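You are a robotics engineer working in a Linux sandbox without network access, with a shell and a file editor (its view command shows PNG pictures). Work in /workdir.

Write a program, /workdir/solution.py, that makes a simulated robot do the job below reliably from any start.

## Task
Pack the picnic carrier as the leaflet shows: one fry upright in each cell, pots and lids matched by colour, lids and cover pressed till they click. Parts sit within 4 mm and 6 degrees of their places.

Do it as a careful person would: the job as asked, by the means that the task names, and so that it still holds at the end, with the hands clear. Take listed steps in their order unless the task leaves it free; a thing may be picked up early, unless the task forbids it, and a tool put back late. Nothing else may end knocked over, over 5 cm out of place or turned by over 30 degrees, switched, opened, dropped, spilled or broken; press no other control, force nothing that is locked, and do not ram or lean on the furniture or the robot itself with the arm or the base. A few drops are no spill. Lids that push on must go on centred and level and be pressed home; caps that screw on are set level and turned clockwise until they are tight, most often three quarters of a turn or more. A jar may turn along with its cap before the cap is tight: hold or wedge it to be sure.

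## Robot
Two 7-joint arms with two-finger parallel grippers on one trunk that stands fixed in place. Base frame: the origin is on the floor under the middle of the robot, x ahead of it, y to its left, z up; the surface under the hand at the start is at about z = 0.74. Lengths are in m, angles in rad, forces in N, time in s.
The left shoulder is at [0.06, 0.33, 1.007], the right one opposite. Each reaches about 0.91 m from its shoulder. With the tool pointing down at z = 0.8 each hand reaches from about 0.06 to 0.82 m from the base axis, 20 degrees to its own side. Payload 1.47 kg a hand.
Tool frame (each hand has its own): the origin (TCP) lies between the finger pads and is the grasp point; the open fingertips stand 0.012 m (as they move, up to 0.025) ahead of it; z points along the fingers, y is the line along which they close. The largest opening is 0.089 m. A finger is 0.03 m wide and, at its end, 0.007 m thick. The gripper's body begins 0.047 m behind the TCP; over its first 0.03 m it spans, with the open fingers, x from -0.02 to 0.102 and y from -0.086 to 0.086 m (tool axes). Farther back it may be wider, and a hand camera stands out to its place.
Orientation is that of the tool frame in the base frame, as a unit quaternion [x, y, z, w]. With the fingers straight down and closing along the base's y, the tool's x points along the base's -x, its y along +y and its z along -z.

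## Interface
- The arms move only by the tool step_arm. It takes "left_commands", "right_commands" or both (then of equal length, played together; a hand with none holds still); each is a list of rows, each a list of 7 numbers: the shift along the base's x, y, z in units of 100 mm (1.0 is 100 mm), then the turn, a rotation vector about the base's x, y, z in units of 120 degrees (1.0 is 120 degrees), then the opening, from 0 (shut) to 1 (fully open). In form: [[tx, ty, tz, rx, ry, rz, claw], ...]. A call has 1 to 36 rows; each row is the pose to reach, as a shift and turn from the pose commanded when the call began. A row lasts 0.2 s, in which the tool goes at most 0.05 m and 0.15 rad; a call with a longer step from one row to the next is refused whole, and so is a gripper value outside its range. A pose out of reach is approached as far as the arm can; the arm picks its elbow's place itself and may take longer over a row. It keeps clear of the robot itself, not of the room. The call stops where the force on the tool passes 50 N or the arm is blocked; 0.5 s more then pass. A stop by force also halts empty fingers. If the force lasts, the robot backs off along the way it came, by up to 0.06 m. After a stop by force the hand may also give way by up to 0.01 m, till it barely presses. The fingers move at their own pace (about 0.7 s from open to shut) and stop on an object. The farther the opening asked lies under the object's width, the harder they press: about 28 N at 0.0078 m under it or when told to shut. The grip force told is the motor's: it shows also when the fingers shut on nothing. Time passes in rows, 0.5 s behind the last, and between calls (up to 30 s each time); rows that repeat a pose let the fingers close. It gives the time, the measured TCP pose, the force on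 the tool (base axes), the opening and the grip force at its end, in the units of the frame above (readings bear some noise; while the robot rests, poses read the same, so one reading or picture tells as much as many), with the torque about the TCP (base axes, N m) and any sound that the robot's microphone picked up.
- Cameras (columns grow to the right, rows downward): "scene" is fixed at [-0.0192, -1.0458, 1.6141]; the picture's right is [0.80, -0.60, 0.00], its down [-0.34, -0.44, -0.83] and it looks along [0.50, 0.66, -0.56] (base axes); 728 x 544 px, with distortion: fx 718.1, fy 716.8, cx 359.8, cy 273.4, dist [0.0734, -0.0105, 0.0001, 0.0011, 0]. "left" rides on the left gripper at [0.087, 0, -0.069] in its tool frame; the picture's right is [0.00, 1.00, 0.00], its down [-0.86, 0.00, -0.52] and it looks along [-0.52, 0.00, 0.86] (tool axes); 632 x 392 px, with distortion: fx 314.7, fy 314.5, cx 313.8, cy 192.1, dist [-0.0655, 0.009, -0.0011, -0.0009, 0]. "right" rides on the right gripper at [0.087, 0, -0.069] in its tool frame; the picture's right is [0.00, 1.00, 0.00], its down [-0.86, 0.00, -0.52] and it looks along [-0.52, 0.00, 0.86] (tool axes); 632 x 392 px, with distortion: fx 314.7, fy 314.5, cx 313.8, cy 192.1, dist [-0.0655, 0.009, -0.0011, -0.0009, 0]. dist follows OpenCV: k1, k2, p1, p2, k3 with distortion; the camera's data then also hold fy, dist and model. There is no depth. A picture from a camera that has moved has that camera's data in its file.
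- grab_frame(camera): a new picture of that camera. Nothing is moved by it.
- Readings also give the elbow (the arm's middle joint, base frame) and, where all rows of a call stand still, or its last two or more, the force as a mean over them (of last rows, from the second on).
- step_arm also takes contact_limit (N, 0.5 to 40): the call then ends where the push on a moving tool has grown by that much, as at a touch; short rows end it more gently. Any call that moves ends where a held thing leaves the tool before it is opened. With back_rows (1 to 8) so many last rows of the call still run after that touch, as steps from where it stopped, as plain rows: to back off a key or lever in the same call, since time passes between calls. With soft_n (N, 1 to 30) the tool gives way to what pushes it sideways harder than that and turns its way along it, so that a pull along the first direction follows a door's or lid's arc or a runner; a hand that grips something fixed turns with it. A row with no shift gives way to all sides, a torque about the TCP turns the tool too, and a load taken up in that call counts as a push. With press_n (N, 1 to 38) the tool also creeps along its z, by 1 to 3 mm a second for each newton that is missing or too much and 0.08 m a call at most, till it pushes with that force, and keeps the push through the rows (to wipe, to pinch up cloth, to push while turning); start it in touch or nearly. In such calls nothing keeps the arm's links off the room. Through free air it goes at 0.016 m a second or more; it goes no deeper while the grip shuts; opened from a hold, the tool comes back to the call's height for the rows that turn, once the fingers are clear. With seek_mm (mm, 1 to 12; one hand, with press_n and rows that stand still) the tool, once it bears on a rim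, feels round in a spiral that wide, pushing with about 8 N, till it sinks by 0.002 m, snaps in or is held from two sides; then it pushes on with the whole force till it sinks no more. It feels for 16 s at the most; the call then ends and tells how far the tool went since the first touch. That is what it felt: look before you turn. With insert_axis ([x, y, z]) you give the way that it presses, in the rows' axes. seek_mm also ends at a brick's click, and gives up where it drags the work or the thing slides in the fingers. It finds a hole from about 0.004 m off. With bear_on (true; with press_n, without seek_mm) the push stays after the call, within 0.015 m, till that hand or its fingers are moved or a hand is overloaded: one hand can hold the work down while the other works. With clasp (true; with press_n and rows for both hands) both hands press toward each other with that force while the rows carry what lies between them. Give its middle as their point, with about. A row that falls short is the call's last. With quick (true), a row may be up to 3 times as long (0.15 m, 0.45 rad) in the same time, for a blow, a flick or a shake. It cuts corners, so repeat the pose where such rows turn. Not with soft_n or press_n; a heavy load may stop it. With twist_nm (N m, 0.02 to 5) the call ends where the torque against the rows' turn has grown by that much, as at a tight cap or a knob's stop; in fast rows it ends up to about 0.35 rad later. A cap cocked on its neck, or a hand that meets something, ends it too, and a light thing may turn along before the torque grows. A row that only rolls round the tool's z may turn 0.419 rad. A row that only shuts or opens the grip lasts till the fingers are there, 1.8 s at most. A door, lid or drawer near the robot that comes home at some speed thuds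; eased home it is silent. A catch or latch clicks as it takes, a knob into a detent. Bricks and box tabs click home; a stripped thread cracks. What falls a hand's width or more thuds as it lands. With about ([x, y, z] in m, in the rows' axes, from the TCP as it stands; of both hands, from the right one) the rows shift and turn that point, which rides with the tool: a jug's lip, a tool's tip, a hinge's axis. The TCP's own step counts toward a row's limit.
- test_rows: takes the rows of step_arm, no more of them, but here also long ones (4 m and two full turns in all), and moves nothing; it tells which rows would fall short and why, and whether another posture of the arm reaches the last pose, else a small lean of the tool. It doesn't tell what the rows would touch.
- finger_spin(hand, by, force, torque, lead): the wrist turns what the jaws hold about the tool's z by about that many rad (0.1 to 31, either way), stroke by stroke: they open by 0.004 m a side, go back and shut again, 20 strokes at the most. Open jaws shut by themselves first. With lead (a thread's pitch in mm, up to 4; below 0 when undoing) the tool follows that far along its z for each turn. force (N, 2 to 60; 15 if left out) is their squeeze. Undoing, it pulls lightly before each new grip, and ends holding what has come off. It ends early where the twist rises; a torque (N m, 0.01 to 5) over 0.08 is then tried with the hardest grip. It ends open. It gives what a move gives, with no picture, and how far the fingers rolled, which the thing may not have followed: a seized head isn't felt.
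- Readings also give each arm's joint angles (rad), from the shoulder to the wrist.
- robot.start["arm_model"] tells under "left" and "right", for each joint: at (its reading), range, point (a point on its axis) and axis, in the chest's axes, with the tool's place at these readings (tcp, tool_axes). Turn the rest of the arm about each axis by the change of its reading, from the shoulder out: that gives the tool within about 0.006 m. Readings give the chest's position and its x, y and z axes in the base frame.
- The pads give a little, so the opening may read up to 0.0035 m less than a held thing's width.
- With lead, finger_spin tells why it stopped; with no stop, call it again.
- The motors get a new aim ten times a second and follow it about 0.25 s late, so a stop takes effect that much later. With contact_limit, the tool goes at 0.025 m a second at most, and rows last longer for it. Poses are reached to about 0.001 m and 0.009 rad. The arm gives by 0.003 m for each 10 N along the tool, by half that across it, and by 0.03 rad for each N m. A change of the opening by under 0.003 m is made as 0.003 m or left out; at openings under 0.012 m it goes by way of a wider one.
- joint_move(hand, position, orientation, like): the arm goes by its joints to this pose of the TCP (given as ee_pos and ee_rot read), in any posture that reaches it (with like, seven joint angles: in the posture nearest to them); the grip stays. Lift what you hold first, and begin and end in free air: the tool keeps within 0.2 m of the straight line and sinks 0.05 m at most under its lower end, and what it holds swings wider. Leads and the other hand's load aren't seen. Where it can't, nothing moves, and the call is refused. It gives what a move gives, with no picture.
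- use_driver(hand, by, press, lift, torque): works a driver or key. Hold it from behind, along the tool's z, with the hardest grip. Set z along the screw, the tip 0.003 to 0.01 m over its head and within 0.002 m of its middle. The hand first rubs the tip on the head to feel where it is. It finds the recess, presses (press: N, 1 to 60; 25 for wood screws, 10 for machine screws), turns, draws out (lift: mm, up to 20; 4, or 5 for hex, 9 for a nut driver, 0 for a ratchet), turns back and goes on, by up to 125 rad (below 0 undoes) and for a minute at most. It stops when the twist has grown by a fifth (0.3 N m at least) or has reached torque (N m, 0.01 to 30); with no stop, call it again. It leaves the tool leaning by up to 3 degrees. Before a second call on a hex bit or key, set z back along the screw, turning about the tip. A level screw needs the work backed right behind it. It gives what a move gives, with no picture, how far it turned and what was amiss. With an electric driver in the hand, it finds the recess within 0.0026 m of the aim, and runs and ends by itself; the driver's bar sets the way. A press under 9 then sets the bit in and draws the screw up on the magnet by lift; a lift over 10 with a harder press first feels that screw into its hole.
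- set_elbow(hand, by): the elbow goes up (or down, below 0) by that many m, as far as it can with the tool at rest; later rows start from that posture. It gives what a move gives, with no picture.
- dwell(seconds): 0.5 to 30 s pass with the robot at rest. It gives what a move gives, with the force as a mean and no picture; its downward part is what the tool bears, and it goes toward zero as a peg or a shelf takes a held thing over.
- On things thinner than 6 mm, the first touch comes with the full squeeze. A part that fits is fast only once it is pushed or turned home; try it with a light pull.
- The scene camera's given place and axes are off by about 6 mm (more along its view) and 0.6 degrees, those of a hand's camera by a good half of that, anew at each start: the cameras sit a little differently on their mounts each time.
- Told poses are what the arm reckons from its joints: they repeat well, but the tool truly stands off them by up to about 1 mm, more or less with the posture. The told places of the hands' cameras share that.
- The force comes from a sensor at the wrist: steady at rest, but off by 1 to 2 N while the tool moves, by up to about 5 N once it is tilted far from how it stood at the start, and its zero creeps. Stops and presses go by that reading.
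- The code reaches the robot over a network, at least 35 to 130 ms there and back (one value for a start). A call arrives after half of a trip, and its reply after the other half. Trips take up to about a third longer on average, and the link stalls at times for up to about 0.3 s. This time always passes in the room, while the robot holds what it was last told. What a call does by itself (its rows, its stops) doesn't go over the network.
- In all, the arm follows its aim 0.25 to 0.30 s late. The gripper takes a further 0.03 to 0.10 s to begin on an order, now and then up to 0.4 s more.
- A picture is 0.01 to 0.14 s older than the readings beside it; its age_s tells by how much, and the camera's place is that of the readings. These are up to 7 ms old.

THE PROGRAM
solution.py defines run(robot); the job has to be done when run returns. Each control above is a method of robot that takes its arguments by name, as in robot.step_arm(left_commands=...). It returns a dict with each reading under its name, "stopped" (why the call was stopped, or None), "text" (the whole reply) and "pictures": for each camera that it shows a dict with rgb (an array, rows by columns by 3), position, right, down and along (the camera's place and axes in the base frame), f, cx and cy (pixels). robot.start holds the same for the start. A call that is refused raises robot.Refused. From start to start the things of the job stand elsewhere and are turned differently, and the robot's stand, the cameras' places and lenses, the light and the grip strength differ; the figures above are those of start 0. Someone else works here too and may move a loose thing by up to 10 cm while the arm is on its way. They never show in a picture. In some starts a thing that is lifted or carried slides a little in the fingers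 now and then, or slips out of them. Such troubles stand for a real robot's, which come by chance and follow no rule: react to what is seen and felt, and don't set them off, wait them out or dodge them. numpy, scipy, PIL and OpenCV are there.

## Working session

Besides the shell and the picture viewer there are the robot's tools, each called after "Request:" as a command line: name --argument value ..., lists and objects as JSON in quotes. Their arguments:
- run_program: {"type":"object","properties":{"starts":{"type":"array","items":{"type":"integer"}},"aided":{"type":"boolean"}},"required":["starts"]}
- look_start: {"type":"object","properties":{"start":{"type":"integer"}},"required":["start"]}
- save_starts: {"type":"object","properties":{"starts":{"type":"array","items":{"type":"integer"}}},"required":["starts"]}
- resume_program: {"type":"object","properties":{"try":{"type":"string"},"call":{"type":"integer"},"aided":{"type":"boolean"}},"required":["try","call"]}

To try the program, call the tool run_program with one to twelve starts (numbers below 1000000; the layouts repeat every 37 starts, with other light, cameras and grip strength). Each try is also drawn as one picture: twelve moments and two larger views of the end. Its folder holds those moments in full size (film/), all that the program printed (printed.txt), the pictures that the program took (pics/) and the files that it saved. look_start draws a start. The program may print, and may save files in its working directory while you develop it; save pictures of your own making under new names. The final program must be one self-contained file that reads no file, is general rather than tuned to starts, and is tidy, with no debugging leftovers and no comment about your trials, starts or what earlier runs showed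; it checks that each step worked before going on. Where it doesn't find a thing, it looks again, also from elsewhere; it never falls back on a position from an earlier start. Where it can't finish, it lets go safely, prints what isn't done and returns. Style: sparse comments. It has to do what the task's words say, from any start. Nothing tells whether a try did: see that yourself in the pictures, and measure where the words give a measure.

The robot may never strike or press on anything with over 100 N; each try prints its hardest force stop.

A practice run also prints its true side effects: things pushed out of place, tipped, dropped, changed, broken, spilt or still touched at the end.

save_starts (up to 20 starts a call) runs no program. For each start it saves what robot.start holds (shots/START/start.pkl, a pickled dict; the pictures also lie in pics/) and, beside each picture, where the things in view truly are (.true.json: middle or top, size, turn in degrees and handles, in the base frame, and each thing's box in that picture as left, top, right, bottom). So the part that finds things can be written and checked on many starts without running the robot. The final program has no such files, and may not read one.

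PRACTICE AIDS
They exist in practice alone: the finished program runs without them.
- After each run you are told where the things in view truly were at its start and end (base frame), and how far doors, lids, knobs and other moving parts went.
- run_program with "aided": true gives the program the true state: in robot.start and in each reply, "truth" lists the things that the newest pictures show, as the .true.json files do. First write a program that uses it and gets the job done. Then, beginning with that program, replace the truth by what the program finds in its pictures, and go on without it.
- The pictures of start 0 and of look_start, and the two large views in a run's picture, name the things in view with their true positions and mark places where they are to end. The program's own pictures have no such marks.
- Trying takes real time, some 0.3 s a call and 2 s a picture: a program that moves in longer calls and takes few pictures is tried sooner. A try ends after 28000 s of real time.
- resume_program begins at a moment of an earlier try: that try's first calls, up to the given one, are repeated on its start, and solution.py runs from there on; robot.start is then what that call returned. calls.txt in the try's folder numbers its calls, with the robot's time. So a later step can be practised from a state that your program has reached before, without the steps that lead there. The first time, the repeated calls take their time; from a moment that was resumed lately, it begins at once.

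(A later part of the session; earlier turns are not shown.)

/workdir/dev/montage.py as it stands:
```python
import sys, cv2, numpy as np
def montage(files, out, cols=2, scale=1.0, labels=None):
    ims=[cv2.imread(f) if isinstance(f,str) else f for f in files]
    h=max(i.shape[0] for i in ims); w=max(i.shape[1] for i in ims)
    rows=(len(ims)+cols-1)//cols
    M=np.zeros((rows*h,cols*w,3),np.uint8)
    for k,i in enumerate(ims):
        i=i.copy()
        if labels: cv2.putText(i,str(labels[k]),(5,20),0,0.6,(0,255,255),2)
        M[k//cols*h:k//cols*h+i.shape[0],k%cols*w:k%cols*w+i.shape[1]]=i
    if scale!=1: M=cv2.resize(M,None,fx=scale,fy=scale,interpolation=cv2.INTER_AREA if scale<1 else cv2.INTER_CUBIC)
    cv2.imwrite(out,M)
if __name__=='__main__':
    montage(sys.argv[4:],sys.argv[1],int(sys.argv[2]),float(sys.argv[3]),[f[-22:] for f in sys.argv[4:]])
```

View /workdir/tmp/m1.png

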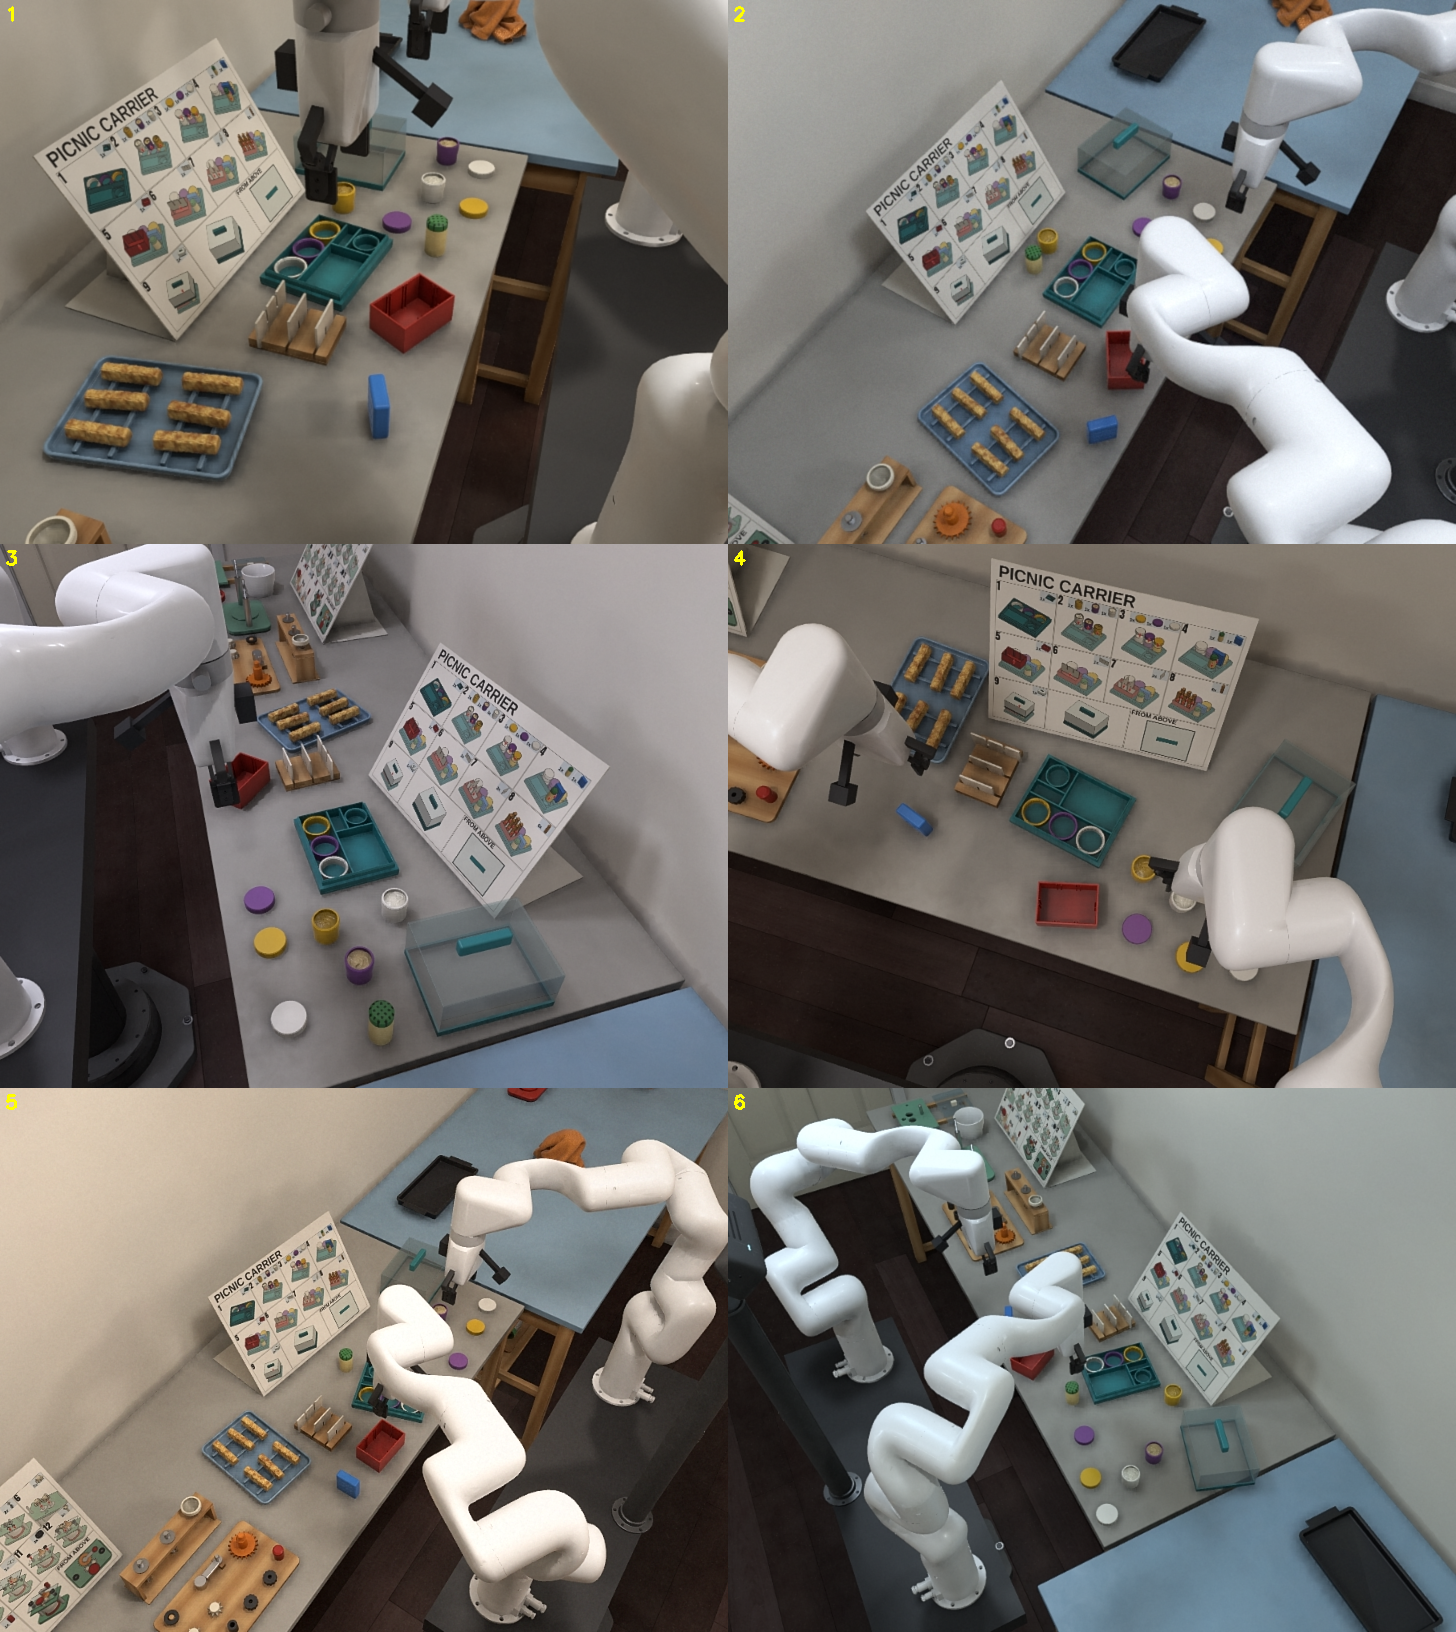

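View /workdir/tmp/m2.png

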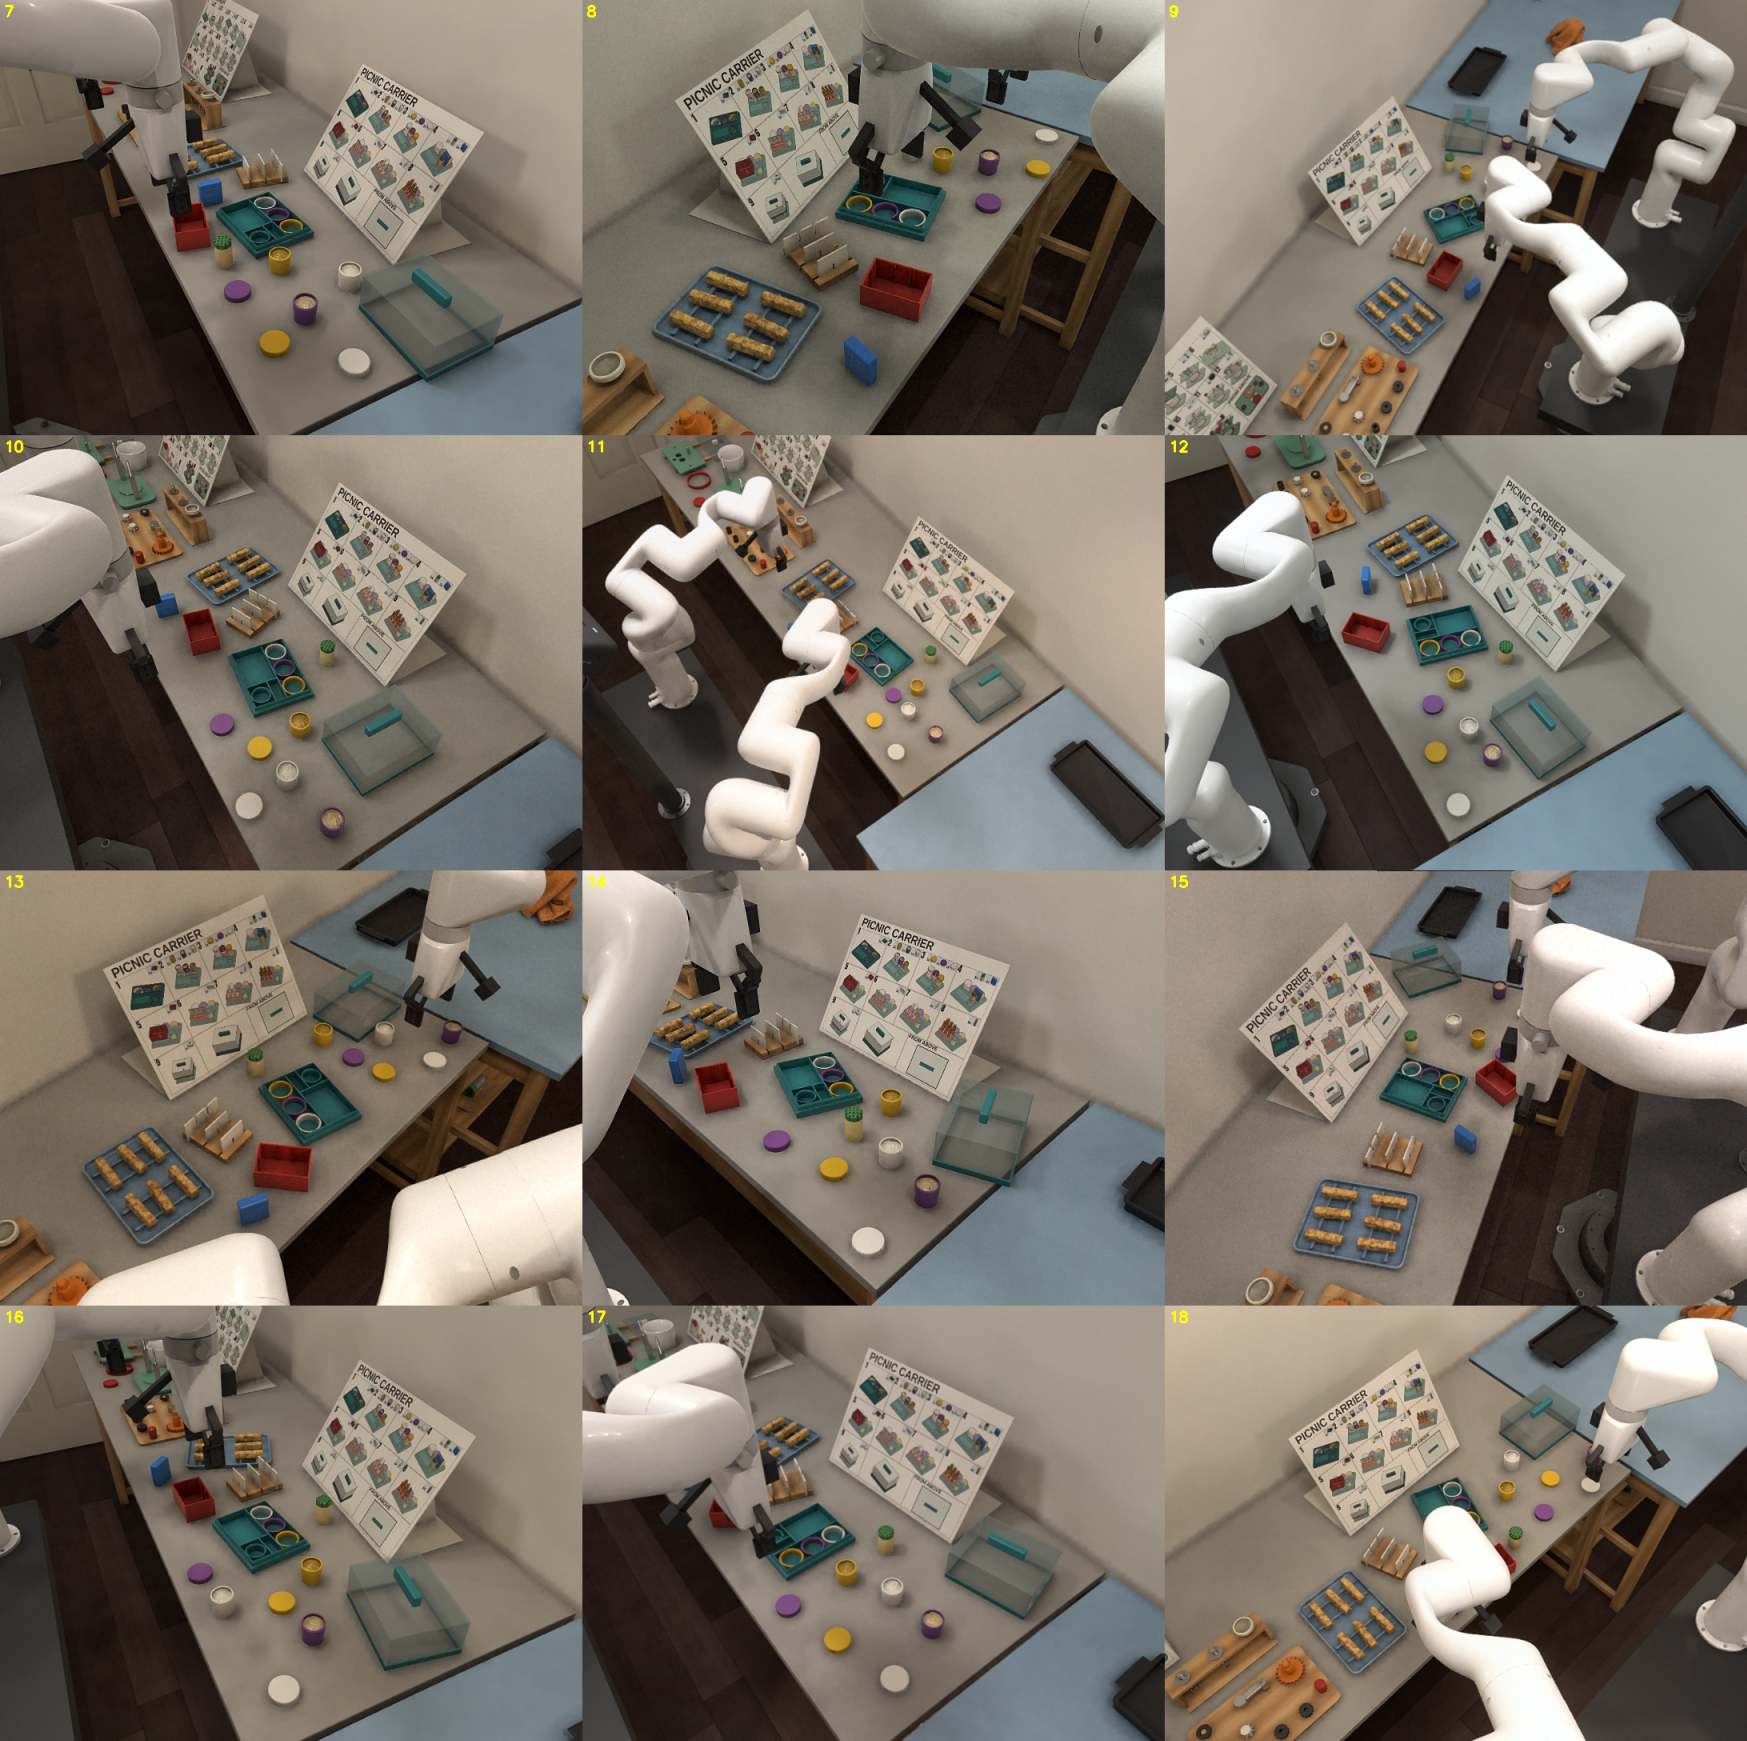

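```bash
cd /workdir; cat > dev/truth.py <<'E'
import json, numpy as np
def truth(s):
    T={}
    for c in ['scene','left','right']:
        for t in json.load(open(f'/workdir/shots/{s}/pics/000_{c}.true.json'))['things']:
            T[(t['name'],tuple(t.get('centre',t.get('top'))))]=t
    return list(T.values())
E
python3 - <<'E'
import sys; sys.path.insert(0,'dev')
from truth import *
import pickle
names=set()
for s in range(37):
    T=truth(s)
    for t in T: names.add((t['name'],tuple(t.get('size',())),tuple(t.keys())))
for n in sorted(names): print(n)
for s in range(37):
    T=truth(s); st=pickle.load(open(f'shots/{s}/start.pkl','rb'))
    o=f'{s:2d} '
    for n in ['carrier base','fry holder','ice pack','long divider','parmesan shaker']:
        ts=[t for t in T if t['name']==n]
        o+= ('%.2f,%5.2f,%4d | '%(*ts[0]['centre'][:2],ts[0]['yaw']) if ts else ' '*16+'| ')
    f=[t for t in T if 'zucc' in t['name']]
    if f: o+='fr %d %.2f,%.2f,%4d z%.3f'%(len(f),*np.mean([t['centre'][:2] for t in f],0),f[0]['yaw'],T[0]['foot_top_z'][0])
    print(o, st['left_ee_pos'],st['right_ee_pos'],st['chest position'])
E
```

```text
('carrier base', (0.182, 0.144, 0.028), ('name', 'centre', 'size', 'yaw', 'tilt', 'foot_top_z', 'box'))
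('fry holder', (0.102, 0.069, 0.05), ('name', 'centre', 'size', 'yaw', 'tilt', 'foot_top_z', 'box'))
('horseradish pot', (0.044, 0.044, 0.042), ('name', 'centre', 'size', 'yaw', 'tilt', 'foot_top_z', 'box'))
('ice pack', (0.054, 0.02, 0.062), ('name', 'centre', 'size', 'yaw', 'tilt', 'foot_top_z'))
('ice pack', (0.054, 0.02, 0.062), ('name', 'centre', 'size', 'yaw', 'tilt', 'foot_top_z', 'box'))
('long divider', (0.095, 0.003, 0.05), ('name', 'centre', 'size', 'yaw', 'tilt', 'foot_top_z', 'box'))
('mayonnaise pot', (0.044, 0.044, 0.042), ('name', 'centre', 'size', 'yaw', 'tilt', 'foot_top_z', 'box'))
('mustard pot', (0.044, 0.044, 0.042), ('name', 'centre', 'size', 'yaw', 'tilt', 'foot_top_z', 'box'))
('parmesan shaker', (0.034, 0.034, 0.066), ('name', 'centre', 'size', 'yaw', 'tilt', 'foot_top_z', 'box'))
('short divider', (0.062, 0.003, 0.05), ('name', 'centre', 'size', 'yaw', 'tilt', 'foot_top_z'))
('short divider', (0.062, 0.003, 0.05), ('name', 'centre', 'size', 'yaw', 'tilt', 'foot_top_z', 'box'))
('zucchini fry', (0.021, 0.019, 0.076), ('name', 'centre', 'size', 'yaw', 'tilt', 'foot_top_z'))
('zucchini fry', (0.021, 0.019, 0.076), ('name', 'centre', 'size', 'yaw', 'tilt', 'foot_top_z', 'box'))
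 0 0.65, 0.02,  90 | 0.49, 0.14, 144 | 0.47, 0.30, 134 | 0.73, 0.17,-104 | 0.66,-0.14, 143 | fr 6 0.66,0.38, -72 z0.740 [0.4461, 0.2939, 1.0108] [0.3699, -0.1278, 1.0847] [0.0001, -0.0001, 1.0069]
 1 0.53,-0.05, -98 | 0.37, 0.04,-118 | 0.36, 0.23, -64 | 0.56, 0.12, -89 | 0.38,-0.14, 112 | fr 6 0.62,0.31, -77 z0.740 [0.4269, 0.1787, 1.0728] [0.4273, -0.1781, 1.0789] [0.0001, 0.0001, 1.0069]
 2 0.66,-0.05, -92 | 0.51, 0.10, 122 | 0.48, 0.24,-135 | 0.69, 0.14, -90 | 0.79,-0.01,-127 | fr 6 0.66,0.33,-100 z0.740 [0.4213, 0.1909, 1.0281] [0.4278, -0.176, 1.0435] [0.0002, 0.0001, 1.0069]
 3 0.62,-0.16,  92 | 0.46, 0.06,-135 | 0.43, 0.26, -94 | 0.64, 0.08, -87 | 0.57,-0.51,  30 | fr 6 0.66,0.26, -68 z0.740 [0.4619, 0.6542, 1.0655] [0.4268, -0.2523, 1.0423] [0.0, 0.0, 1.007]
 4 0.68,-0.04,  79 | 0.51,-0.09, 105 | 0.57, 0.21,  71 | 0.75, 0.12, -95 | 0.65,-0.31, -77 | fr 6 0.81,0.28, -91 z0.740 [0.615, 0.2077, 0.9841] [0.5605, -0.2789, 0.9855] [-0.0001, 0.0001, 1.0069]
 5 0.52, 0.01,  19 | 0.46, 0.18, -94 | 0.46, 0.31,   1 | 0.65, 0.20, -92 | 0.67, 0.01, -22 | fr 6 0.69,0.36, -94 z0.740 [0.4023, 0.2284, 1.069] [0.4462, -0.1226, 1.0615] [0.0001, 0.0001, 1.0071]
 6 0.64,-0.00,  -9 | 0.45, 0.14,-149 | 0.45, 0.28,-112 | 0.74, 0.16, -87 | 0.49,-0.02,  41 | fr 6 0.66,0.40, -88 z0.740 [0.3936, 0.2444, 1.0712] [0.4551, -0.0839, 1.0385] [0.0002, -0.0001, 1.007]
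 7 0.70,-0.09, -85 | 0.55,-0.05,-102 | 0.63, 0.05,  -2 | 0.82, 0.10,-100 | 0.57,-0.17, -28 | fr 6 0.66,0.26, -82 z0.740 [0.4306, 0.1694, 0.9999] [0.47, -0.2537, 0.9867] [0.0001, -0.0, 1.0072]
 8 0.60, 0.10,  12 | 0.47, 0.29,  12 | 0.44, 0.44, 168 | 0.67, 0.28,-108 | 0.72,-0.15,-142 | fr 6 0.66,0.47, -79 z0.740 [0.4614, 0.3336, 1.0516] [0.4601, -0.0426, 0.9948] [0.0, 0.0001, 1.007]
 9 0.64,-0.02,-130 | 0.57, 0.20, -94 | 0.47, 0.22,-111 | 0.75, 0.16, -85 | 0.76,-0.23,  15 | fr 6 0.63,0.38,-105 z0.740 [0.3973, 0.2373, 1.0672] [0.437, -0.1522, 1.0434] [0.0001, -0.0002, 1.0069]
10 0.65, 0.01, -98 | 0.57, 0.21,-102 | 0.53, 0.34, -11 | 0.75, 0.22, -70 | 0.79,-0.01,-151 | fr 6 0.75,0.39, -78 z0.740 [0.405, 0.2246, 1.0885] [0.3845, -0.0763, 1.0822] [0.0, -0.0, 1.0069]
11 0.66, 0.07,  97 | 0.51, 0.08, 108 | 0.48, 0.29, -53 | 0.66, 0.26, -87 | 0.78,-0.04,  14 | fr 6 0.65,0.43, -79 z0.740 [0.4914, 0.3969, 1.0308] [0.3827, -0.0811, 1.0757] [0.0, 0.0, 1.007]
12 0.69,-0.09, 167 | 0.51, 0.00, 130 | 0.58, 0.16,  61 | 0.75, 0.06,-104 | 0.78,-0.23,-122 | fr 6 0.76,0.24, -79 z0.740 [0.4613, 0.654, 1.0231] [0.3648, -0.1433, 1.0816] [0.0, -0.0001, 1.007]
13 0.61, 0.08, -16 | 0.53, 0.25,  35 | 0.50, 0.35,  65 | 0.73, 0.27, -84 | 0.77, 0.08, 116 | fr 6 0.71,0.43, -93 z0.740 [0.272, 0.6698, 0.9994] [0.4583, -0.065, 1.01] [-0.0, -0.0, 1.007]
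14 0.64,-0.12,-112 | 0.47,-0.01,-112 | 0.45, 0.11,  50 | 0.72, 0.08, -95 | 0.58,-0.30,  45 | fr 6 0.58,0.26, -76 z0.740 [0.439, 0.1463, 1.026] [0.3907, -0.2481, 1.0889] [0.0001, 0.0, 1.0069]
15 0.68, 0.06, 177 | 0.50,-0.01, 152 | 0.52, 0.18, 159 | 0.71, 0.27, -85 | 0.76,-0.06, 142 | fr 6 0.67,0.43, -77 z0.740 [0.3872, 0.2545, 1.0883] [0.4967, -0.085, 1.074] [-0.0, 0.0, 1.0069]
16 0.59, 0.09, -83 | 0.49, 0.26,  91 | 0.46, 0.41,  41 | 0.70, 0.28, -85 | 0.74, 0.08,-157 | fr 6 0.66,0.46,-108 z0.740 [0.3956, 0.3403, 1.0893] [0.4625, -0.0118, 1.058] [-0.0, -0.0001, 1.0071]
17 0.61, 0.05,-178 | 0.53, 0.23,  52 | 0.49, 0.40,-120 | 0.71, 0.22,-106 | 0.75,-0.08, 179 | fr 6 0.73,0.41, -73 z0.740 [0.3843, 0.2577, 1.0711] [0.4467, -0.1202, 1.0313] [-0.0001, 0.0, 1.0071]
18 0.73,-0.10, 161 | 0.53,-0.05,-101 | 0.53, 0.07, 123 | 0.78, 0.12, -71 | 0.55,-0.15, -78 | fr 6 0.67,0.28, -88 z0.740 [0.4218, 0.1892, 1.0526] [0.422, -0.2555, 1.0889] [-0.0, -0.0, 1.0069]
19 0.59,-0.06, -90 | 0.45, 0.05,  76 | 0.54, 0.23, -43 | 0.66, 0.10, -88 | 0.73,-0.04, 125 | fr 6 0.73,0.28, -92 z0.740 [0.4469, 0.204, 1.0397] [0.4423, -0.1375, 1.0262] [-0.0001, -0.0001, 1.0069]
20 0.64, 0.06, -94 | 0.51, 0.23,  67 | 0.50, 0.36,-110 | 0.75, 0.22, -82 | 0.78, 0.03, -30 | fr 6 0.72,0.39, -88 z0.740 [0.3618, 0.2887, 1.088] [0.3734, -0.1175, 1.0824] [-0.0001, 0.0001, 1.0068]
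21 0.65,-0.04,  93 | 0.48, 0.20,  -7 | 0.50, 0.29, 167 | 0.66, 0.22, -73 | 0.63, 0.09, -90 | fr 6 0.69,0.43, -83 z0.740 [0.395, 0.2413, 1.0556] [0.4471, -0.1187, 0.9907] [0.0, 0.0001, 1.0068]
22 0.57, 0.01,   2 | 0.55, 0.22, -99 | 0.47, 0.37, 118 | 0.71, 0.22, -85 | 0.79,-0.09, 172 | fr 6 0.64,0.42,-109 z0.740 [0.414, 0.3373, 1.0367] [0.4484, -0.1143, 1.0389] [-0.0002, 0.0, 1.0071]
23 0.71,-0.05, -90 | 0.55, 0.09, -65 | 0.57, 0.26,  66 | 0.75, 0.13, -97 | 0.54,-0.05,  10 | fr 6 0.73,0.30, -81 z0.740 [0.4027, 0.2279, 1.0344] [0.5197, -0.1954, 0.9785] [-0.0, 0.0002, 1.007]
24 0.68,-0.03,-105 | 0.57, 0.21, 177 | 0.56, 0.09, -82 | 0.77, 0.18, -97 | 0.47,-0.01,  73 | fr 6 0.65,0.38, -80 z0.740 [0.4243, 0.1854, 1.0396] [0.436, -0.1561, 0.9962] [-0.0001, 0.0, 1.007]
25 0.52,-0.10, -33 | 0.49, 0.08, -90 | 0.47, 0.19,-169 | 0.65, 0.08, -92 | 0.68,-0.12,-154 | fr 6 0.67,0.27,-104 z0.740 [0.4417, 0.1357, 0.9912] [0.4352, -0.1578, 1.0545] [-0.0, -0.0, 1.0071]
26 0.57, 0.03, -99 | 0.52, 0.21,  -1 | 0.43, 0.31,-101 | 0.70, 0.21,-100 | 0.71,-0.01, 170 | fr 6 0.59,0.39, -92 z0.740 [0.4454, 0.295, 0.985] [0.443, -0.1337, 1.055] [0.0, 0.0, 1.0072]
27 0.65, 0.09, -90 | 0.50, 0.05, -21 | 0.51, 0.26, -63 | 0.69, 0.25,-119 | 0.78, 0.06, -30 | fr 6 0.73,0.45, -93 z0.740 [0.4867, 0.3691, 1.0427] [0.4991, -0.0982, 0.9891] [-0.0001, -0.0002, 1.0069]
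28 0.67,-0.14,   4 | 0.57, 0.07,-105 | 0.53, 0.24, -99 | 0.75, 0.04, -82 | 0.62,-0.39,  17 | fr 6 0.71,0.27, -68 z0.740 [0.4406, 0.1421, 1.0488] [0.4172, -0.1997, 1.0297] [0.0, 0.0, 1.0071]
29 0.58,-0.08,  80 | 0.50, 0.12, -85 | 0.52, 0.24, -82 | 0.69, 0.09, -83 | 0.52,-0.51,  -4 | fr 6 0.70,0.28, -69 z0.740 [0.4437, 0.6752, 1.0065] [0.4273, -0.1773, 1.0664] [-0.0, -0.0, 1.007]
30 0.62,-0.03, 151 | 0.51, 0.16,   3 | 0.49, 0.27,  54 | 0.71, 0.17, -95 | 0.44,-0.04,  48 | fr 6 0.71,0.36, -99 z0.740 [0.4079, 0.2188, 1.0677] [0.4498, -0.1081, 1.0271] [-0.0003, -0.0002, 1.0069]
31 0.56,-0.12,  38 | 0.45, 0.08,  90 | 0.41, 0.21, -77 | 0.65, 0.08, -93 | 0.41,-0.20,-104 | fr 6 0.69,0.27, -87 z0.740 [0.4371, 0.1501, 1.0388] [0.4297, -0.1725, 1.0234] [-0.0, 0.0, 1.007]
32 0.65,-0.03,   3 | 0.55, 0.13, 107 | 0.56, 0.26,-112 | 0.75, 0.12, -86 | 0.59,-0.41, 171 | fr 6 0.75,0.31,-111 z0.740 [0.4795, 0.2394, 1.0094] [0.4253, -0.1824, 1.0488] [-0.0001, 0.0, 1.0069]
33 0.69, 0.09,  53 | 0.59, 0.29, 151 | 0.56, 0.45, -27 | 0.77, 0.27, -91 | 0.60,-0.23, 172 | fr 6 0.75,0.48, -81 z0.740 [0.5039, 0.3791, 1.0691] [0.4604, -0.0445, 0.9864] [0.0001, 0.0, 1.007]
34 0.60, 0.09, -16 | 0.51, 0.32,-156 | 0.45, 0.18, 112 | 0.70, 0.28, -75 | 0.64,-0.11,  34 | fr 6 0.56,0.48, -87 z0.740 [0.4805, 0.3767, 1.0553] [0.4888, -0.0437, 1.0373] [-0.0, 0.0001, 1.0071]
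35 0.63, 0.02,  36 | 0.48, 0.25, -30 | 0.47, 0.46, -74 | 0.69, 0.26, -96 | 0.47,-0.07,  18 | fr 6 0.64,0.41, -84 z0.740 [0.5415, 0.3439, 1.0443] [0.4541, -0.0879, 0.995] [0.0001, -0.0002, 1.0071]
36 0.65, 0.01, -82 | 0.62, 0.21, 146 | 0.55, 0.32, -88 | 0.81, 0.18,-101 | 0.61,-0.17, -28 | fr 6 0.72,0.38, -96 z0.740 [0.4504, 0.2872, 1.0195] [0.4474, -0.1198, 1.0426] [-0.0001, -0.0001, 1.0071]
```

Request:
look_start --start 4

```text
clock: 0.0
left_ee_pos: [0.615, 0.2077, 0.9841]
left_ee_rot: [0.0, 1.0, 0.0, 0.0]
left_wrist_force: [0.0, 0.0, 0.0]
left_wrist_torque: [0.0, 0.0, 0.0]
left_opening: 0.0889
left_gripper_force: 0.1
left_joint angles: [-0.178, 0.36, 0.478, 1.571, -0.171, 1.255, -2.813]
left_elbow: [0.2079, 0.3318, 1.2651]
right_ee_pos: [0.5605, -0.2789, 0.9855]
right_ee_rot: [0.0, 1.0, 0.0, 0.0]
right_wrist_force: [0.0, 0.0, 0.0]
right_wrist_torque: [0.0, 0.0, 0.0]
right_opening: 0.0889
right_gripper_force: 0.1
right_joint angles: [-1.15, 0.489, 1.48, 1.845, -0.51, 1.286, -2.67]
right_elbow: [0.1658, -0.438, 1.263]
chest position: [-0.0001, 0.0001, 1.0069]
chest axes: [[1.0, 0.0004, 0.0], [-0.0004, 1.0, 0.0], [0.0, 0.0, 1.0]]
pictures: runs/003_start4/pics/000_scene.png, runs/003_start4/pics/000_right.png, runs/003_start4/pics/000_left.png
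```

```bash
cd /workdir; cat > dev/lib0.py <<'E'
import numpy as np, cv2, pickle, time
from scipy.spatial.transform import Rotation as Rot

DOWN = Rot.from_quat([0, 1, 0, 0])
def tool(yaw=0.0, pitch=0.0):
    return Rot.from_euler('z', yaw, degrees=True) * Rot.from_euler('y', -pitch, degrees=True) * DOWN

class Arm:
    def __init__(s, robot, side):
        s.robot, s.side = robot, side
        s.last = robot.start
        s.p = np.array(robot.start[side + '_ee_pos']); s.R = Rot.from_quat(robot.start[side + '_ee_rot'])
        s.claw = 1.0
    def rows(s, p, R, claw, step=0.045, turn=0.14):
        d = np.array(p) - s.p; rv = (R * s.R.inv()).as_rotvec()
        n = max(1, int(np.ceil(max(np.linalg.norm(d) / step, np.linalg.norm(rv) / turn))))
        return [list(d * k / n * 10) + list(rv * k / n / np.radians(120)) + [claw] for k in range(1, n + 1)]
    def move(s, p=None, R=None, claw=None, step=0.045, **kw):
        p = s.p if p is None else np.array(p, float); R = s.R if R is None else R
        claw = s.claw if claw is None else claw
        rows = s.rows(p, R, claw, step)
        r = s.robot.step_arm(**{s.side + '_commands': rows}, **kw)
        s.p, s.R, s.claw, s.last = p, R, claw, r
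        return r
E
cat dev/lib0.py > solution.py; cat >> solution.py <<'E'

def run(robot):
    R = Arm(robot, 'right'); L = Arm(robot, 'left')
    r = L.move([0.45, 0.45, 1.05])
    print(r['text']); print(r.keys(), r['pictures'].keys())
    for p, yaw, pitch in [([0.70, -0.07, 1.0], 0, 25), ([0.78, 0.02, 1.02], 0, 20), ([0.78, -0.16, 1.02], 0, 20), ([0.76, 0.02, 0.94], 0, 20), ([0.76, -0.16, 0.94], 0, 20),([0.66, -0.04, 0.90], 0, -25)]:
        r = R.move(p, tool(yaw, pitch))
        print(r['text'])
        t=time.time()
        g = robot.grab_frame(camera='right')
        print(g['text'], g.keys(), time.time()-t)
E
```

```text
(no output)
```

View /workdir/runs/003_start4/pics/000_scene.png

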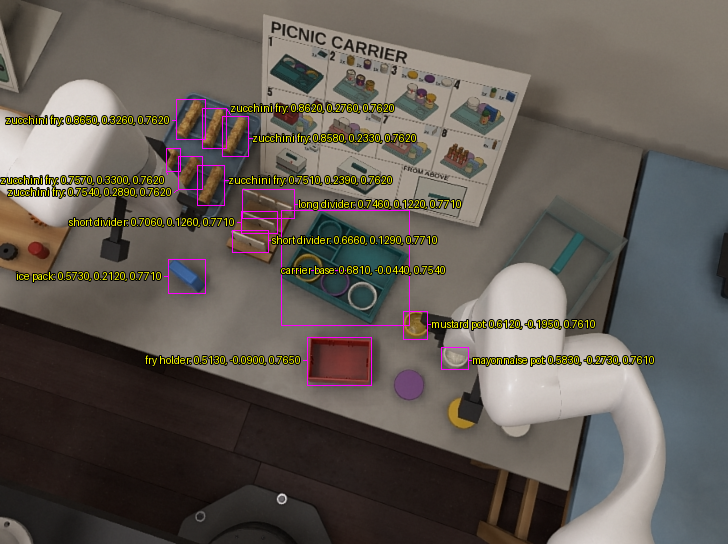

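```bash
cd /workdir; cat > dev/cam.py <<'E'
import numpy as np, cv2, json, pickle
def K(c): return np.array([[c['f'],0,c['cx']],[0,c.get('fy',c['f']),c['cy']],[0,0,1.]])
def RM(c): return np.array([c['right'],c['down'],c['along']],float)
def rays(c,uv):
    uv=np.array(uv,float).reshape(-1,1,2)
    n=cv2.undistortPoints(uv,K(c),np.array(c['dist'],float)).reshape(-1,2)
    return np.c_[n,np.ones(len(n))]@RM(c)
def onz(c,uv,z):
    d=rays(c,uv); p=np.array(c['position'],float)
    return p+d*((z-p[2])/d[:,2])[:,None]
def proj(c,P):
    q=(np.array(P,float).reshape(-1,3)-np.array(c['position']))@RM(c).T
    return cv2.projectPoints(q,np.zeros(3),np.zeros(3),K(c),np.array(c['dist'],float))[0].reshape(-1,2)
def load(f):
    c=json.load(open(f.replace('.png','.json'))); c['rgb']=cv2.imread(f)[...,::-1].copy(); return c
def tri(cs,uvs):
    A=np.zeros((3,3)); b=np.zeros(3)
    for c,uv in zip(cs,uvs):
        d=rays(c,[uv])[0]; d/=np.linalg.norm(d); M=np.eye(3)-np.outer(d,d); A+=M; b+=M@np.array(c['position'])
    return np.linalg.solve(A,b)
def ortho(c,z,x0,x1,y0,y1,res=0.001):
    xs=np.arange(x1,x0,-res); ys=np.arange(y1,y0,-res)
    X,Y=np.meshgrid(xs,ys,indexing='ij')
    uv=proj(c,np.c_[X.ravel(),Y.ravel(),np.full(X.size,z)]).astype(np.float32)
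    return cv2.remap(c['rgb'],uv[:,0].reshape(X.shape),uv[:,1].reshape(X.shape),cv2.INTER_CUBIC)
E
python3 - <<'E'
import sys; sys.path.insert(0,'dev')
from cam import *
c=load('shots/0/pics/000_scene.png')
print(onz(c,[(310,225),(417,302),(484,272)],0.74))
for z in [0.9,0.93,0.96]: print(onz(c,[(356,106),(480,168)],z))
print(onz(c,[(419,372),(517,400),(537,350)],0.74))
c=load('shots/4/pics/000_scene.png')
print(onz(c,[(262,174),(478,226)],0.74))
for z in [0.9,0.93,0.96]: print(onz(c,[(263,15),(530,75)],z))
E
```

```text
[[ 0.80034518  0.23731376  0.74      ]
 [ 0.79888417 -0.16081168  0.74      ]
 [ 0.98897508 -0.16451627  0.74      ]]
[[ 1.11294913  0.46687856  0.9       ]
 [ 1.10418464 -0.01578742  0.9       ]]
[[ 1.0653865   0.40332954  0.93      ]
 [ 1.05699021 -0.0590592   0.93      ]]
[[ 1.01782387  0.33978052  0.96      ]
 [ 1.00979579 -0.10233098  0.96      ]]
[[ 0.66022428 -0.32607765  0.74      ]
 [ 0.74768249 -0.4814237   0.74      ]
 [ 0.87776886 -0.41210339  0.74      ]]
[[ 0.80415548  0.16630718  0.74      ]
 [ 0.83115656 -0.24700162  0.74      ]]
[[ 1.02070383  0.21992015  0.9       ]
 [ 1.05027899 -0.24531802  0.9       ]]
[[ 1.00005779  0.20748033  0.93      ]
 [ 1.02869037 -0.24293033  0.93      ]]
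[[ 0.97941176  0.1950405   0.96      ]
 [ 1.00710174 -0.24054263  0.96      ]]
```

```bash
cd /workdir; cat dev/lib0.py > solution.py; cat >> solution.py <<'E'

def run(robot):
    R = Arm(robot, 'right'); L = Arm(robot, 'left')
    r = L.move([0.45, 0.50, 1.05])
    print(r['text']); print(r.keys(), r['pictures'].keys())
    n = np.array([-0.866, 0, 0.5]); up = np.array([0.5, 0, 0.866]); foot = np.array([0.80, 0.04, 0.74])
    T = tool(0, 29)
    def at(u, y, d):
        cam = foot + up * u + [0, y, 0] + n * d
        return cam - T.apply([0.087, 0, -0.069])
    R.move([0.5, -0.05, 1.05])
    for u, y, d in [(0.15, 0, 0.27), (0.23, 0.1, 0.16), (0.23, 0, 0.16), (0.23, -0.1, 0.16), (0.15, -0.1, 0.16), (0.15, 0.0, 0.16), (0.15, 0.1, 0.16), (0.09, 0.05, 0.17), (0.09, -0.05, 0.17)]:
        r = R.move(at(u, y, d), T)
        print(r['text'])
        t = time.time()
        g = robot.grab_frame(camera='right')
        print(g['text'], g.keys(), time.time() - t)
E
```

```text
(no output)
```

Request:
run_program --starts '[0]' --aided true

```text
start 0: the program ran to its end; ended at 23 s after 20 calls; force stops 0; side effects: none; picture: runs/004_start0/film.png
truly, at the start (base frame, m): carrier base middle [0.651, 0.017, 0.754], turned 90.0 degrees; mayonnaise pot middle [0.499, -0.277, 0.761], turned -90.0 degrees; horseradish pot middle [0.567, -0.292, 0.761], turned -140.0 degrees; mustard pot middle [0.537, -0.12, 0.761], turned -112.0 degrees; ice pack middle [0.475, 0.304, 0.771], turned 134.0 degrees; parmesan shaker middle [0.659, -0.137, 0.773], turned 143.0 degrees; fry holder middle [0.492, 0.139, 0.765], turned 144.0 degrees; long divider middle [0.728, 0.172, 0.771], turned -104.0 degrees; short divider middle [0.69, 0.182, 0.771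], turned -104.0 degrees; short divider middle [0.651, 0.191, 0.771], turned -104.0 degrees; zucchini fry middle [0.6, 0.409, 0.762], turned -72.0 degrees; zucchini fry middle [0.611, 0.369, 0.762], turned -79.0 degrees; zucchini fry middle [0.623, 0.32, 0.762], turned -73.0 degrees; zucchini fry middle [0.704, 0.44, 0.762], turned -77.0 degrees; zucchini fry middle [0.716, 0.391, 0.762], turned -71.0 degrees; zucchini fry middle [0.727, 0.349, 0.762], turned -75.0 degrees
truly, at the end (base frame, m): carrier base middle [0.651, 0.017, 0.754], turned 90.0 degrees; mayonnaise pot middle [0.499, -0.277, 0.761], turned -90.0 degrees; horseradish pot middle [0.567, -0.292, 0.761], turned -140.0 degrees; mustard pot middle [0.537, -0.12, 0.761], turned -112.0 degrees; ice pack middle [0.475, 0.304, 0.771], turned 134.0 degrees; parmesan shaker middle [0.659, -0.137, 0.773], turned 143.0 degrees; fry holder middle [0.492, 0.139, 0.765], turned 144.0 degrees; long divider middle [0.728, 0.172, 0.771], turned -104.0 degrees; short divider middle [0.69, 0.182, 0.771], turned -104.0 degrees; short divider middle [0.651, 0.191, 0.771], turned -104.0 degrees; zucchini fry middle [0.6, 0.409, 0.762], turned -72.0 degrees; zucchini fry middle [0.611, 0.369, 0.762], turned -79.0 degrees; zucchini fry middle [0.623, 0.32, 0.762], turned -73.0 degrees; zucchini fry middle [0.704, 0.44, 0.762], turned -77.0 degrees; zucchini fry middle [0.716, 0.391, 0.762], turned -71.0 degrees; zucchini fry middle [0.727, 0.349, 0.762], turned -75.0 degrees
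]
left_opening: 0.0889
left_gripper_force: 0.0
left_joint angles: [1.201, -0.824, -1.126, 1.944, -0.724, 1.616, -2.937]
left_elbow: [0.032, 0.533, 1.2228]
right_ee_pos: [0.7225, 0.0487, 0.9178]
right_ee_rot: [0.001, 0.968, 0.0, 0.25]
right_wrist_force: [-0.4, 0.3, 0.1]
right_wrist_torque: [-0.02, -0.06, -0.02]
right_opening: 0.0889
right_gripper_force: 0.1
right_joint angles: [0.831, 0.843, -0.407, 1.178, 0.024, 0.74, -2.538]
right_elbow: [0.245, -0.1591, 1.1661]
right joints allow a turn about the tool's z of: [5.934, -0.698]
chest position: [0.0001, 0.0, 1.0069]
chest axes: [[1.0, 0.0001, 0.0], [-0.0001, 1.0, -0.0001], [0.0, 0.0001, 1.0]]
taken dict_keys(['stopped', 'text', 'taken', 'truth', 'pictures']) 0.7994322776794434
clock: 20.5
left_ee_pos: [0.4499, 0.5, 1.0501]
left_ee_rot: [-0.001, 1.0, 0.0, 0.001]
left_wrist_force: [0.2, 0.3, -0.1]
left_wrist_torque: [-0.04, 0.02, 0.01]
left_opening: 0.0889
left_gripper_force: 0.0
left_joint angles: [1.203, -0.824, -1.126, 1.944, -0.724, 1.616, -2.937]
left_elbow: [0.032, 0.533, 1.2228]
right_ee_pos: [0.6843, -0.0007, 0.8718]
right_ee_rot: [0.001, 0.968, 0.0, 0.25]
right_wrist_force: [-0.4, 0.1, 0.0]
right_wrist_torque: [0.01, -0.07, -0.01]
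right_opening: 0.0889
right_gripper_force: 0.0
right_joint angles: [0.878, 0.684, -0.428, 1.602, -0.023, 0.475, -2.525]
right_elbow: [0.2189, -0.1728, 1.2041]
right joints allow a turn about the tool's z of: [6.109, -0.873]
chest position: [0.0001, -0.0001, 1.0069]
chest axes: [[1.0, 0.0, 0.0], [0.0, 1.0, 0.0], [0.0, 0.0, 1.0]]
taken dict_keys(['stopped', 'text', 'taken', 'truth', 'pictures']) 0.6087949275970459
clock: 22.7
left_ee_pos: [0.4499, 0.5, 1.0502]
left_ee_rot: [-0.001, 1.0, 0.0, 0.001]
left_wrist_force: [0.1, 0.2, -0.1]
left_wrist_torque: [-0.03, 0.01, 0.0]
left_opening: 0.0889
left_gripper_force: 0.1
left_joint angles: [1.203, -0.824, -1.126, 1.944, -0.724, 1.616, -2.937]
left_elbow: [0.032, 0.533, 1.2228]
right_ee_pos: [0.6841, -0.1, 0.8715]
right_ee_rot: [0.001, 0.968, 0.0, 0.25]
right_wrist_force: [-0.2, -0.3, 0.1]
right_wrist_torque: [0.04, -0.03, 0.02]
right_opening: 0.0889
right_gripper_force: 0.0
right_joint angles: [0.757, 0.541, -0.415, 1.84, -0.005, 0.337, -2.69]
right_elbow: [0.214, -0.2131, 1.2341]
right joints allow a turn about the tool's z of: [6.283, -0.873]
chest position: [0.0001, -0.0001, 1.0069]
chest axes: [[1.0, 0.0, 0.0], [0.0, 1.0, 0.0], [0.0, 0.0, 1.0]]
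taken dict_keys(['stopped', 'text', 'taken', 'truth', 'pictures']) 0.5971643924713135
```

```bash
cd /workdir; ls runs/004_start0 runs/004_start0/pics; cat runs/004_start0/calls.txt; head -c 2500 runs/004_start0/printed.txt; python3 - <<'E'
import sys,glob,cv2; sys.path.insert(0,'dev')
from montage import montage
fs=sorted(glob.glob('runs/004_start0/pics/*right.png'))
print(fs)
ims=[cv2.imread(f)[::-1,::-1] for f in fs]
montage(ims[-9:],'tmp/m1.png',3,1)
E
```

```text
runs/004_start0:
calls.txt
film
film.png
pics
printed.txt
solution.py

runs/004_start0/pics:
000_left.json
000_left.png
000_right.json
000_right.png
000_scene.json
000_scene.png
005_right.json
005_right.png
007_right.json
007_right.png
009_right.json
009_right.png
012_right.json
012_right.png
014_right.json
014_right.png
016_right.json
016_right.png
019_right.json
019_right.png
021_right.json
021_right.png
023_right.json
023_right.png
1 1.7 s step_arm
2 4.0 s step_arm
3 6.8 s step_arm
4 6.9 s grab_frame
5 8.8 s step_arm
6 8.9 s grab_frame
7 10.5 s step_arm
8 10.6 s grab_frame
9 12.7 s step_arm
10 12.8 s grab_frame
11 14.7 s step_arm
12 14.8 s grab_frame
13 16.9 s step_arm
14 17.1 s grab_frame
15 18.5 s step_arm
16 18.6 s grab_frame
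17 20.5 s step_arm
18 20.6 s grab_frame
19 22.7 s step_arm
20 22.8 s grab_frame
clock: 1.7
left_ee_pos: [0.4501, 0.4997, 1.0503]
left_ee_rot: [0.0, 1.0, -0.002, 0.001]
left_wrist_force: [0.1, 0.0, 0.0]
left_wrist_torque: [-0.01, 0.01, 0.01]
left_opening: 0.0889
left_gripper_force: 0.0
left_joint angles: [1.204, -0.827, -1.126, 1.943, -0.724, 1.616, -2.937]
left_elbow: [0.032, 0.534, 1.2219]
right_ee_pos: [0.37, -0.1281, 1.0846]
right_ee_rot: [-0.001, 1.0, 0.0, 0.0]
right_wrist_force: [-0.1, 0.0, -0.3]
right_wrist_torque: [-0.02, -0.03, 0.0]
right_opening: 0.0889
right_gripper_force: 0.1
right_joint angles: [1.054, -0.4, -0.379, 2.065, -0.145, 1.452, -2.424]
right_elbow: [0.0431, -0.4, 1.296]
left joints allow a turn about the tool's z of: [0.349, -6.283]
chest position: [0.0002, -0.0002, 1.0069]
chest axes: [[1.0, 0.0001, -0.0001], [-0.0001, 1.0, 0.0001], [0.0001, -0.0001, 1.0]]
dict_keys(['stopped', 'text', 'clock', 'left_ee_pos', 'left_ee_rot', 'left_wrist_force', 'left_wrist_torque', 'left_opening', 'left_gripper_force', 'left_joint angles', 'left_elbow', 'right_ee_pos', 'right_ee_rot', 'right_wrist_force', 'right_wrist_torque', 'right_opening', 'right_gripper_force', 'right_joint angles', 'right_elbow', "left joints allow a turn about the tool's z of", 'chest position', 'chest axes', 'truth', 'pictures']) dict_keys([])
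clock: 6.8
left_ee_pos: [0.45, 0.4999, 1.0503]
left_ee_rot: [-0.001, 1.0, 0.0, 0.001]
left_wrist_force: [0.4, 0.1, 0.0]
left_wrist_torque: [-0.01, 0.05, 0.01]
left_opening: 0.0889
left_gripper_force: 0.1
left_joint angles: [1.203, -0.824, -1.126, 1.944, -0.724, 1.616, -2.937]
left_elbow: [0.032, 0.533, 1.2228]
right_ee_pos: [0.7505, 0.0407, 0.9878]
right_ee_rot: [0.001, 0.968, 0.0, 0.25]
right_wrist_force: [-0.2, 0.0, 0.0]
right_wrist_torque: [0.0, -0.04, 0.0]
right_opening: 0.0889
right_gripper_force: 0.1
right_joint angles: [0.757, 0.929, -0.452, 0.833, 0.117, 0.988, -2.625]
right_elbow: [0.2669, -0.1662, 1.145]
right joints allow a turn about the tool's z of: [5.934, -0.524]
chest position: [0.0001, -0.0001, 1.0069]
chest axes: [[1.0, 0.0, 0.0], [0.0, 1.0, 0.0], [0.0, 0.0, 1.0]]
taken dict_keys(['stopped', 'text', 'taken', 'truth', 'pictures']) 1.1345407962799072
clock: 8.8
left_ee_pos: [0.4499, 0.4999, 1.0503]
left_ee_rot: [-0.001, 1.0, 0.0, 0.001]
left_wrist_force: [0.2, 0.1, -0.2]
left_wrist_torque: [0.0, 0.02, 0.0]
left_opening: 0.0889
left_gripper_force: 0.1
left_joint angles: [1.203, -0.824, -1.126, 1.944, -0.724, 1.616, -2.937]
left_elbow: [0.032, 0.533, 1.2228]
right_ee_pos: [0.7635, 0.0493, 0.9879]
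right['runs/004_start0/pics/000_right.png', 'runs/004_start0/pics/005_right.png', 'runs/004_start0/pics/007_right.png', 'runs/004_start0/pics/009_right.png', 'runs/004_start0/pics/012_right.png', 'runs/004_start0/pics/014_right.png', 'runs/004_start0/pics/016_right.png', 'runs/004_start0/pics/019_right.png', 'runs/004_start0/pics/021_right.png', 'runs/004_start0/pics/023_right.png']
```

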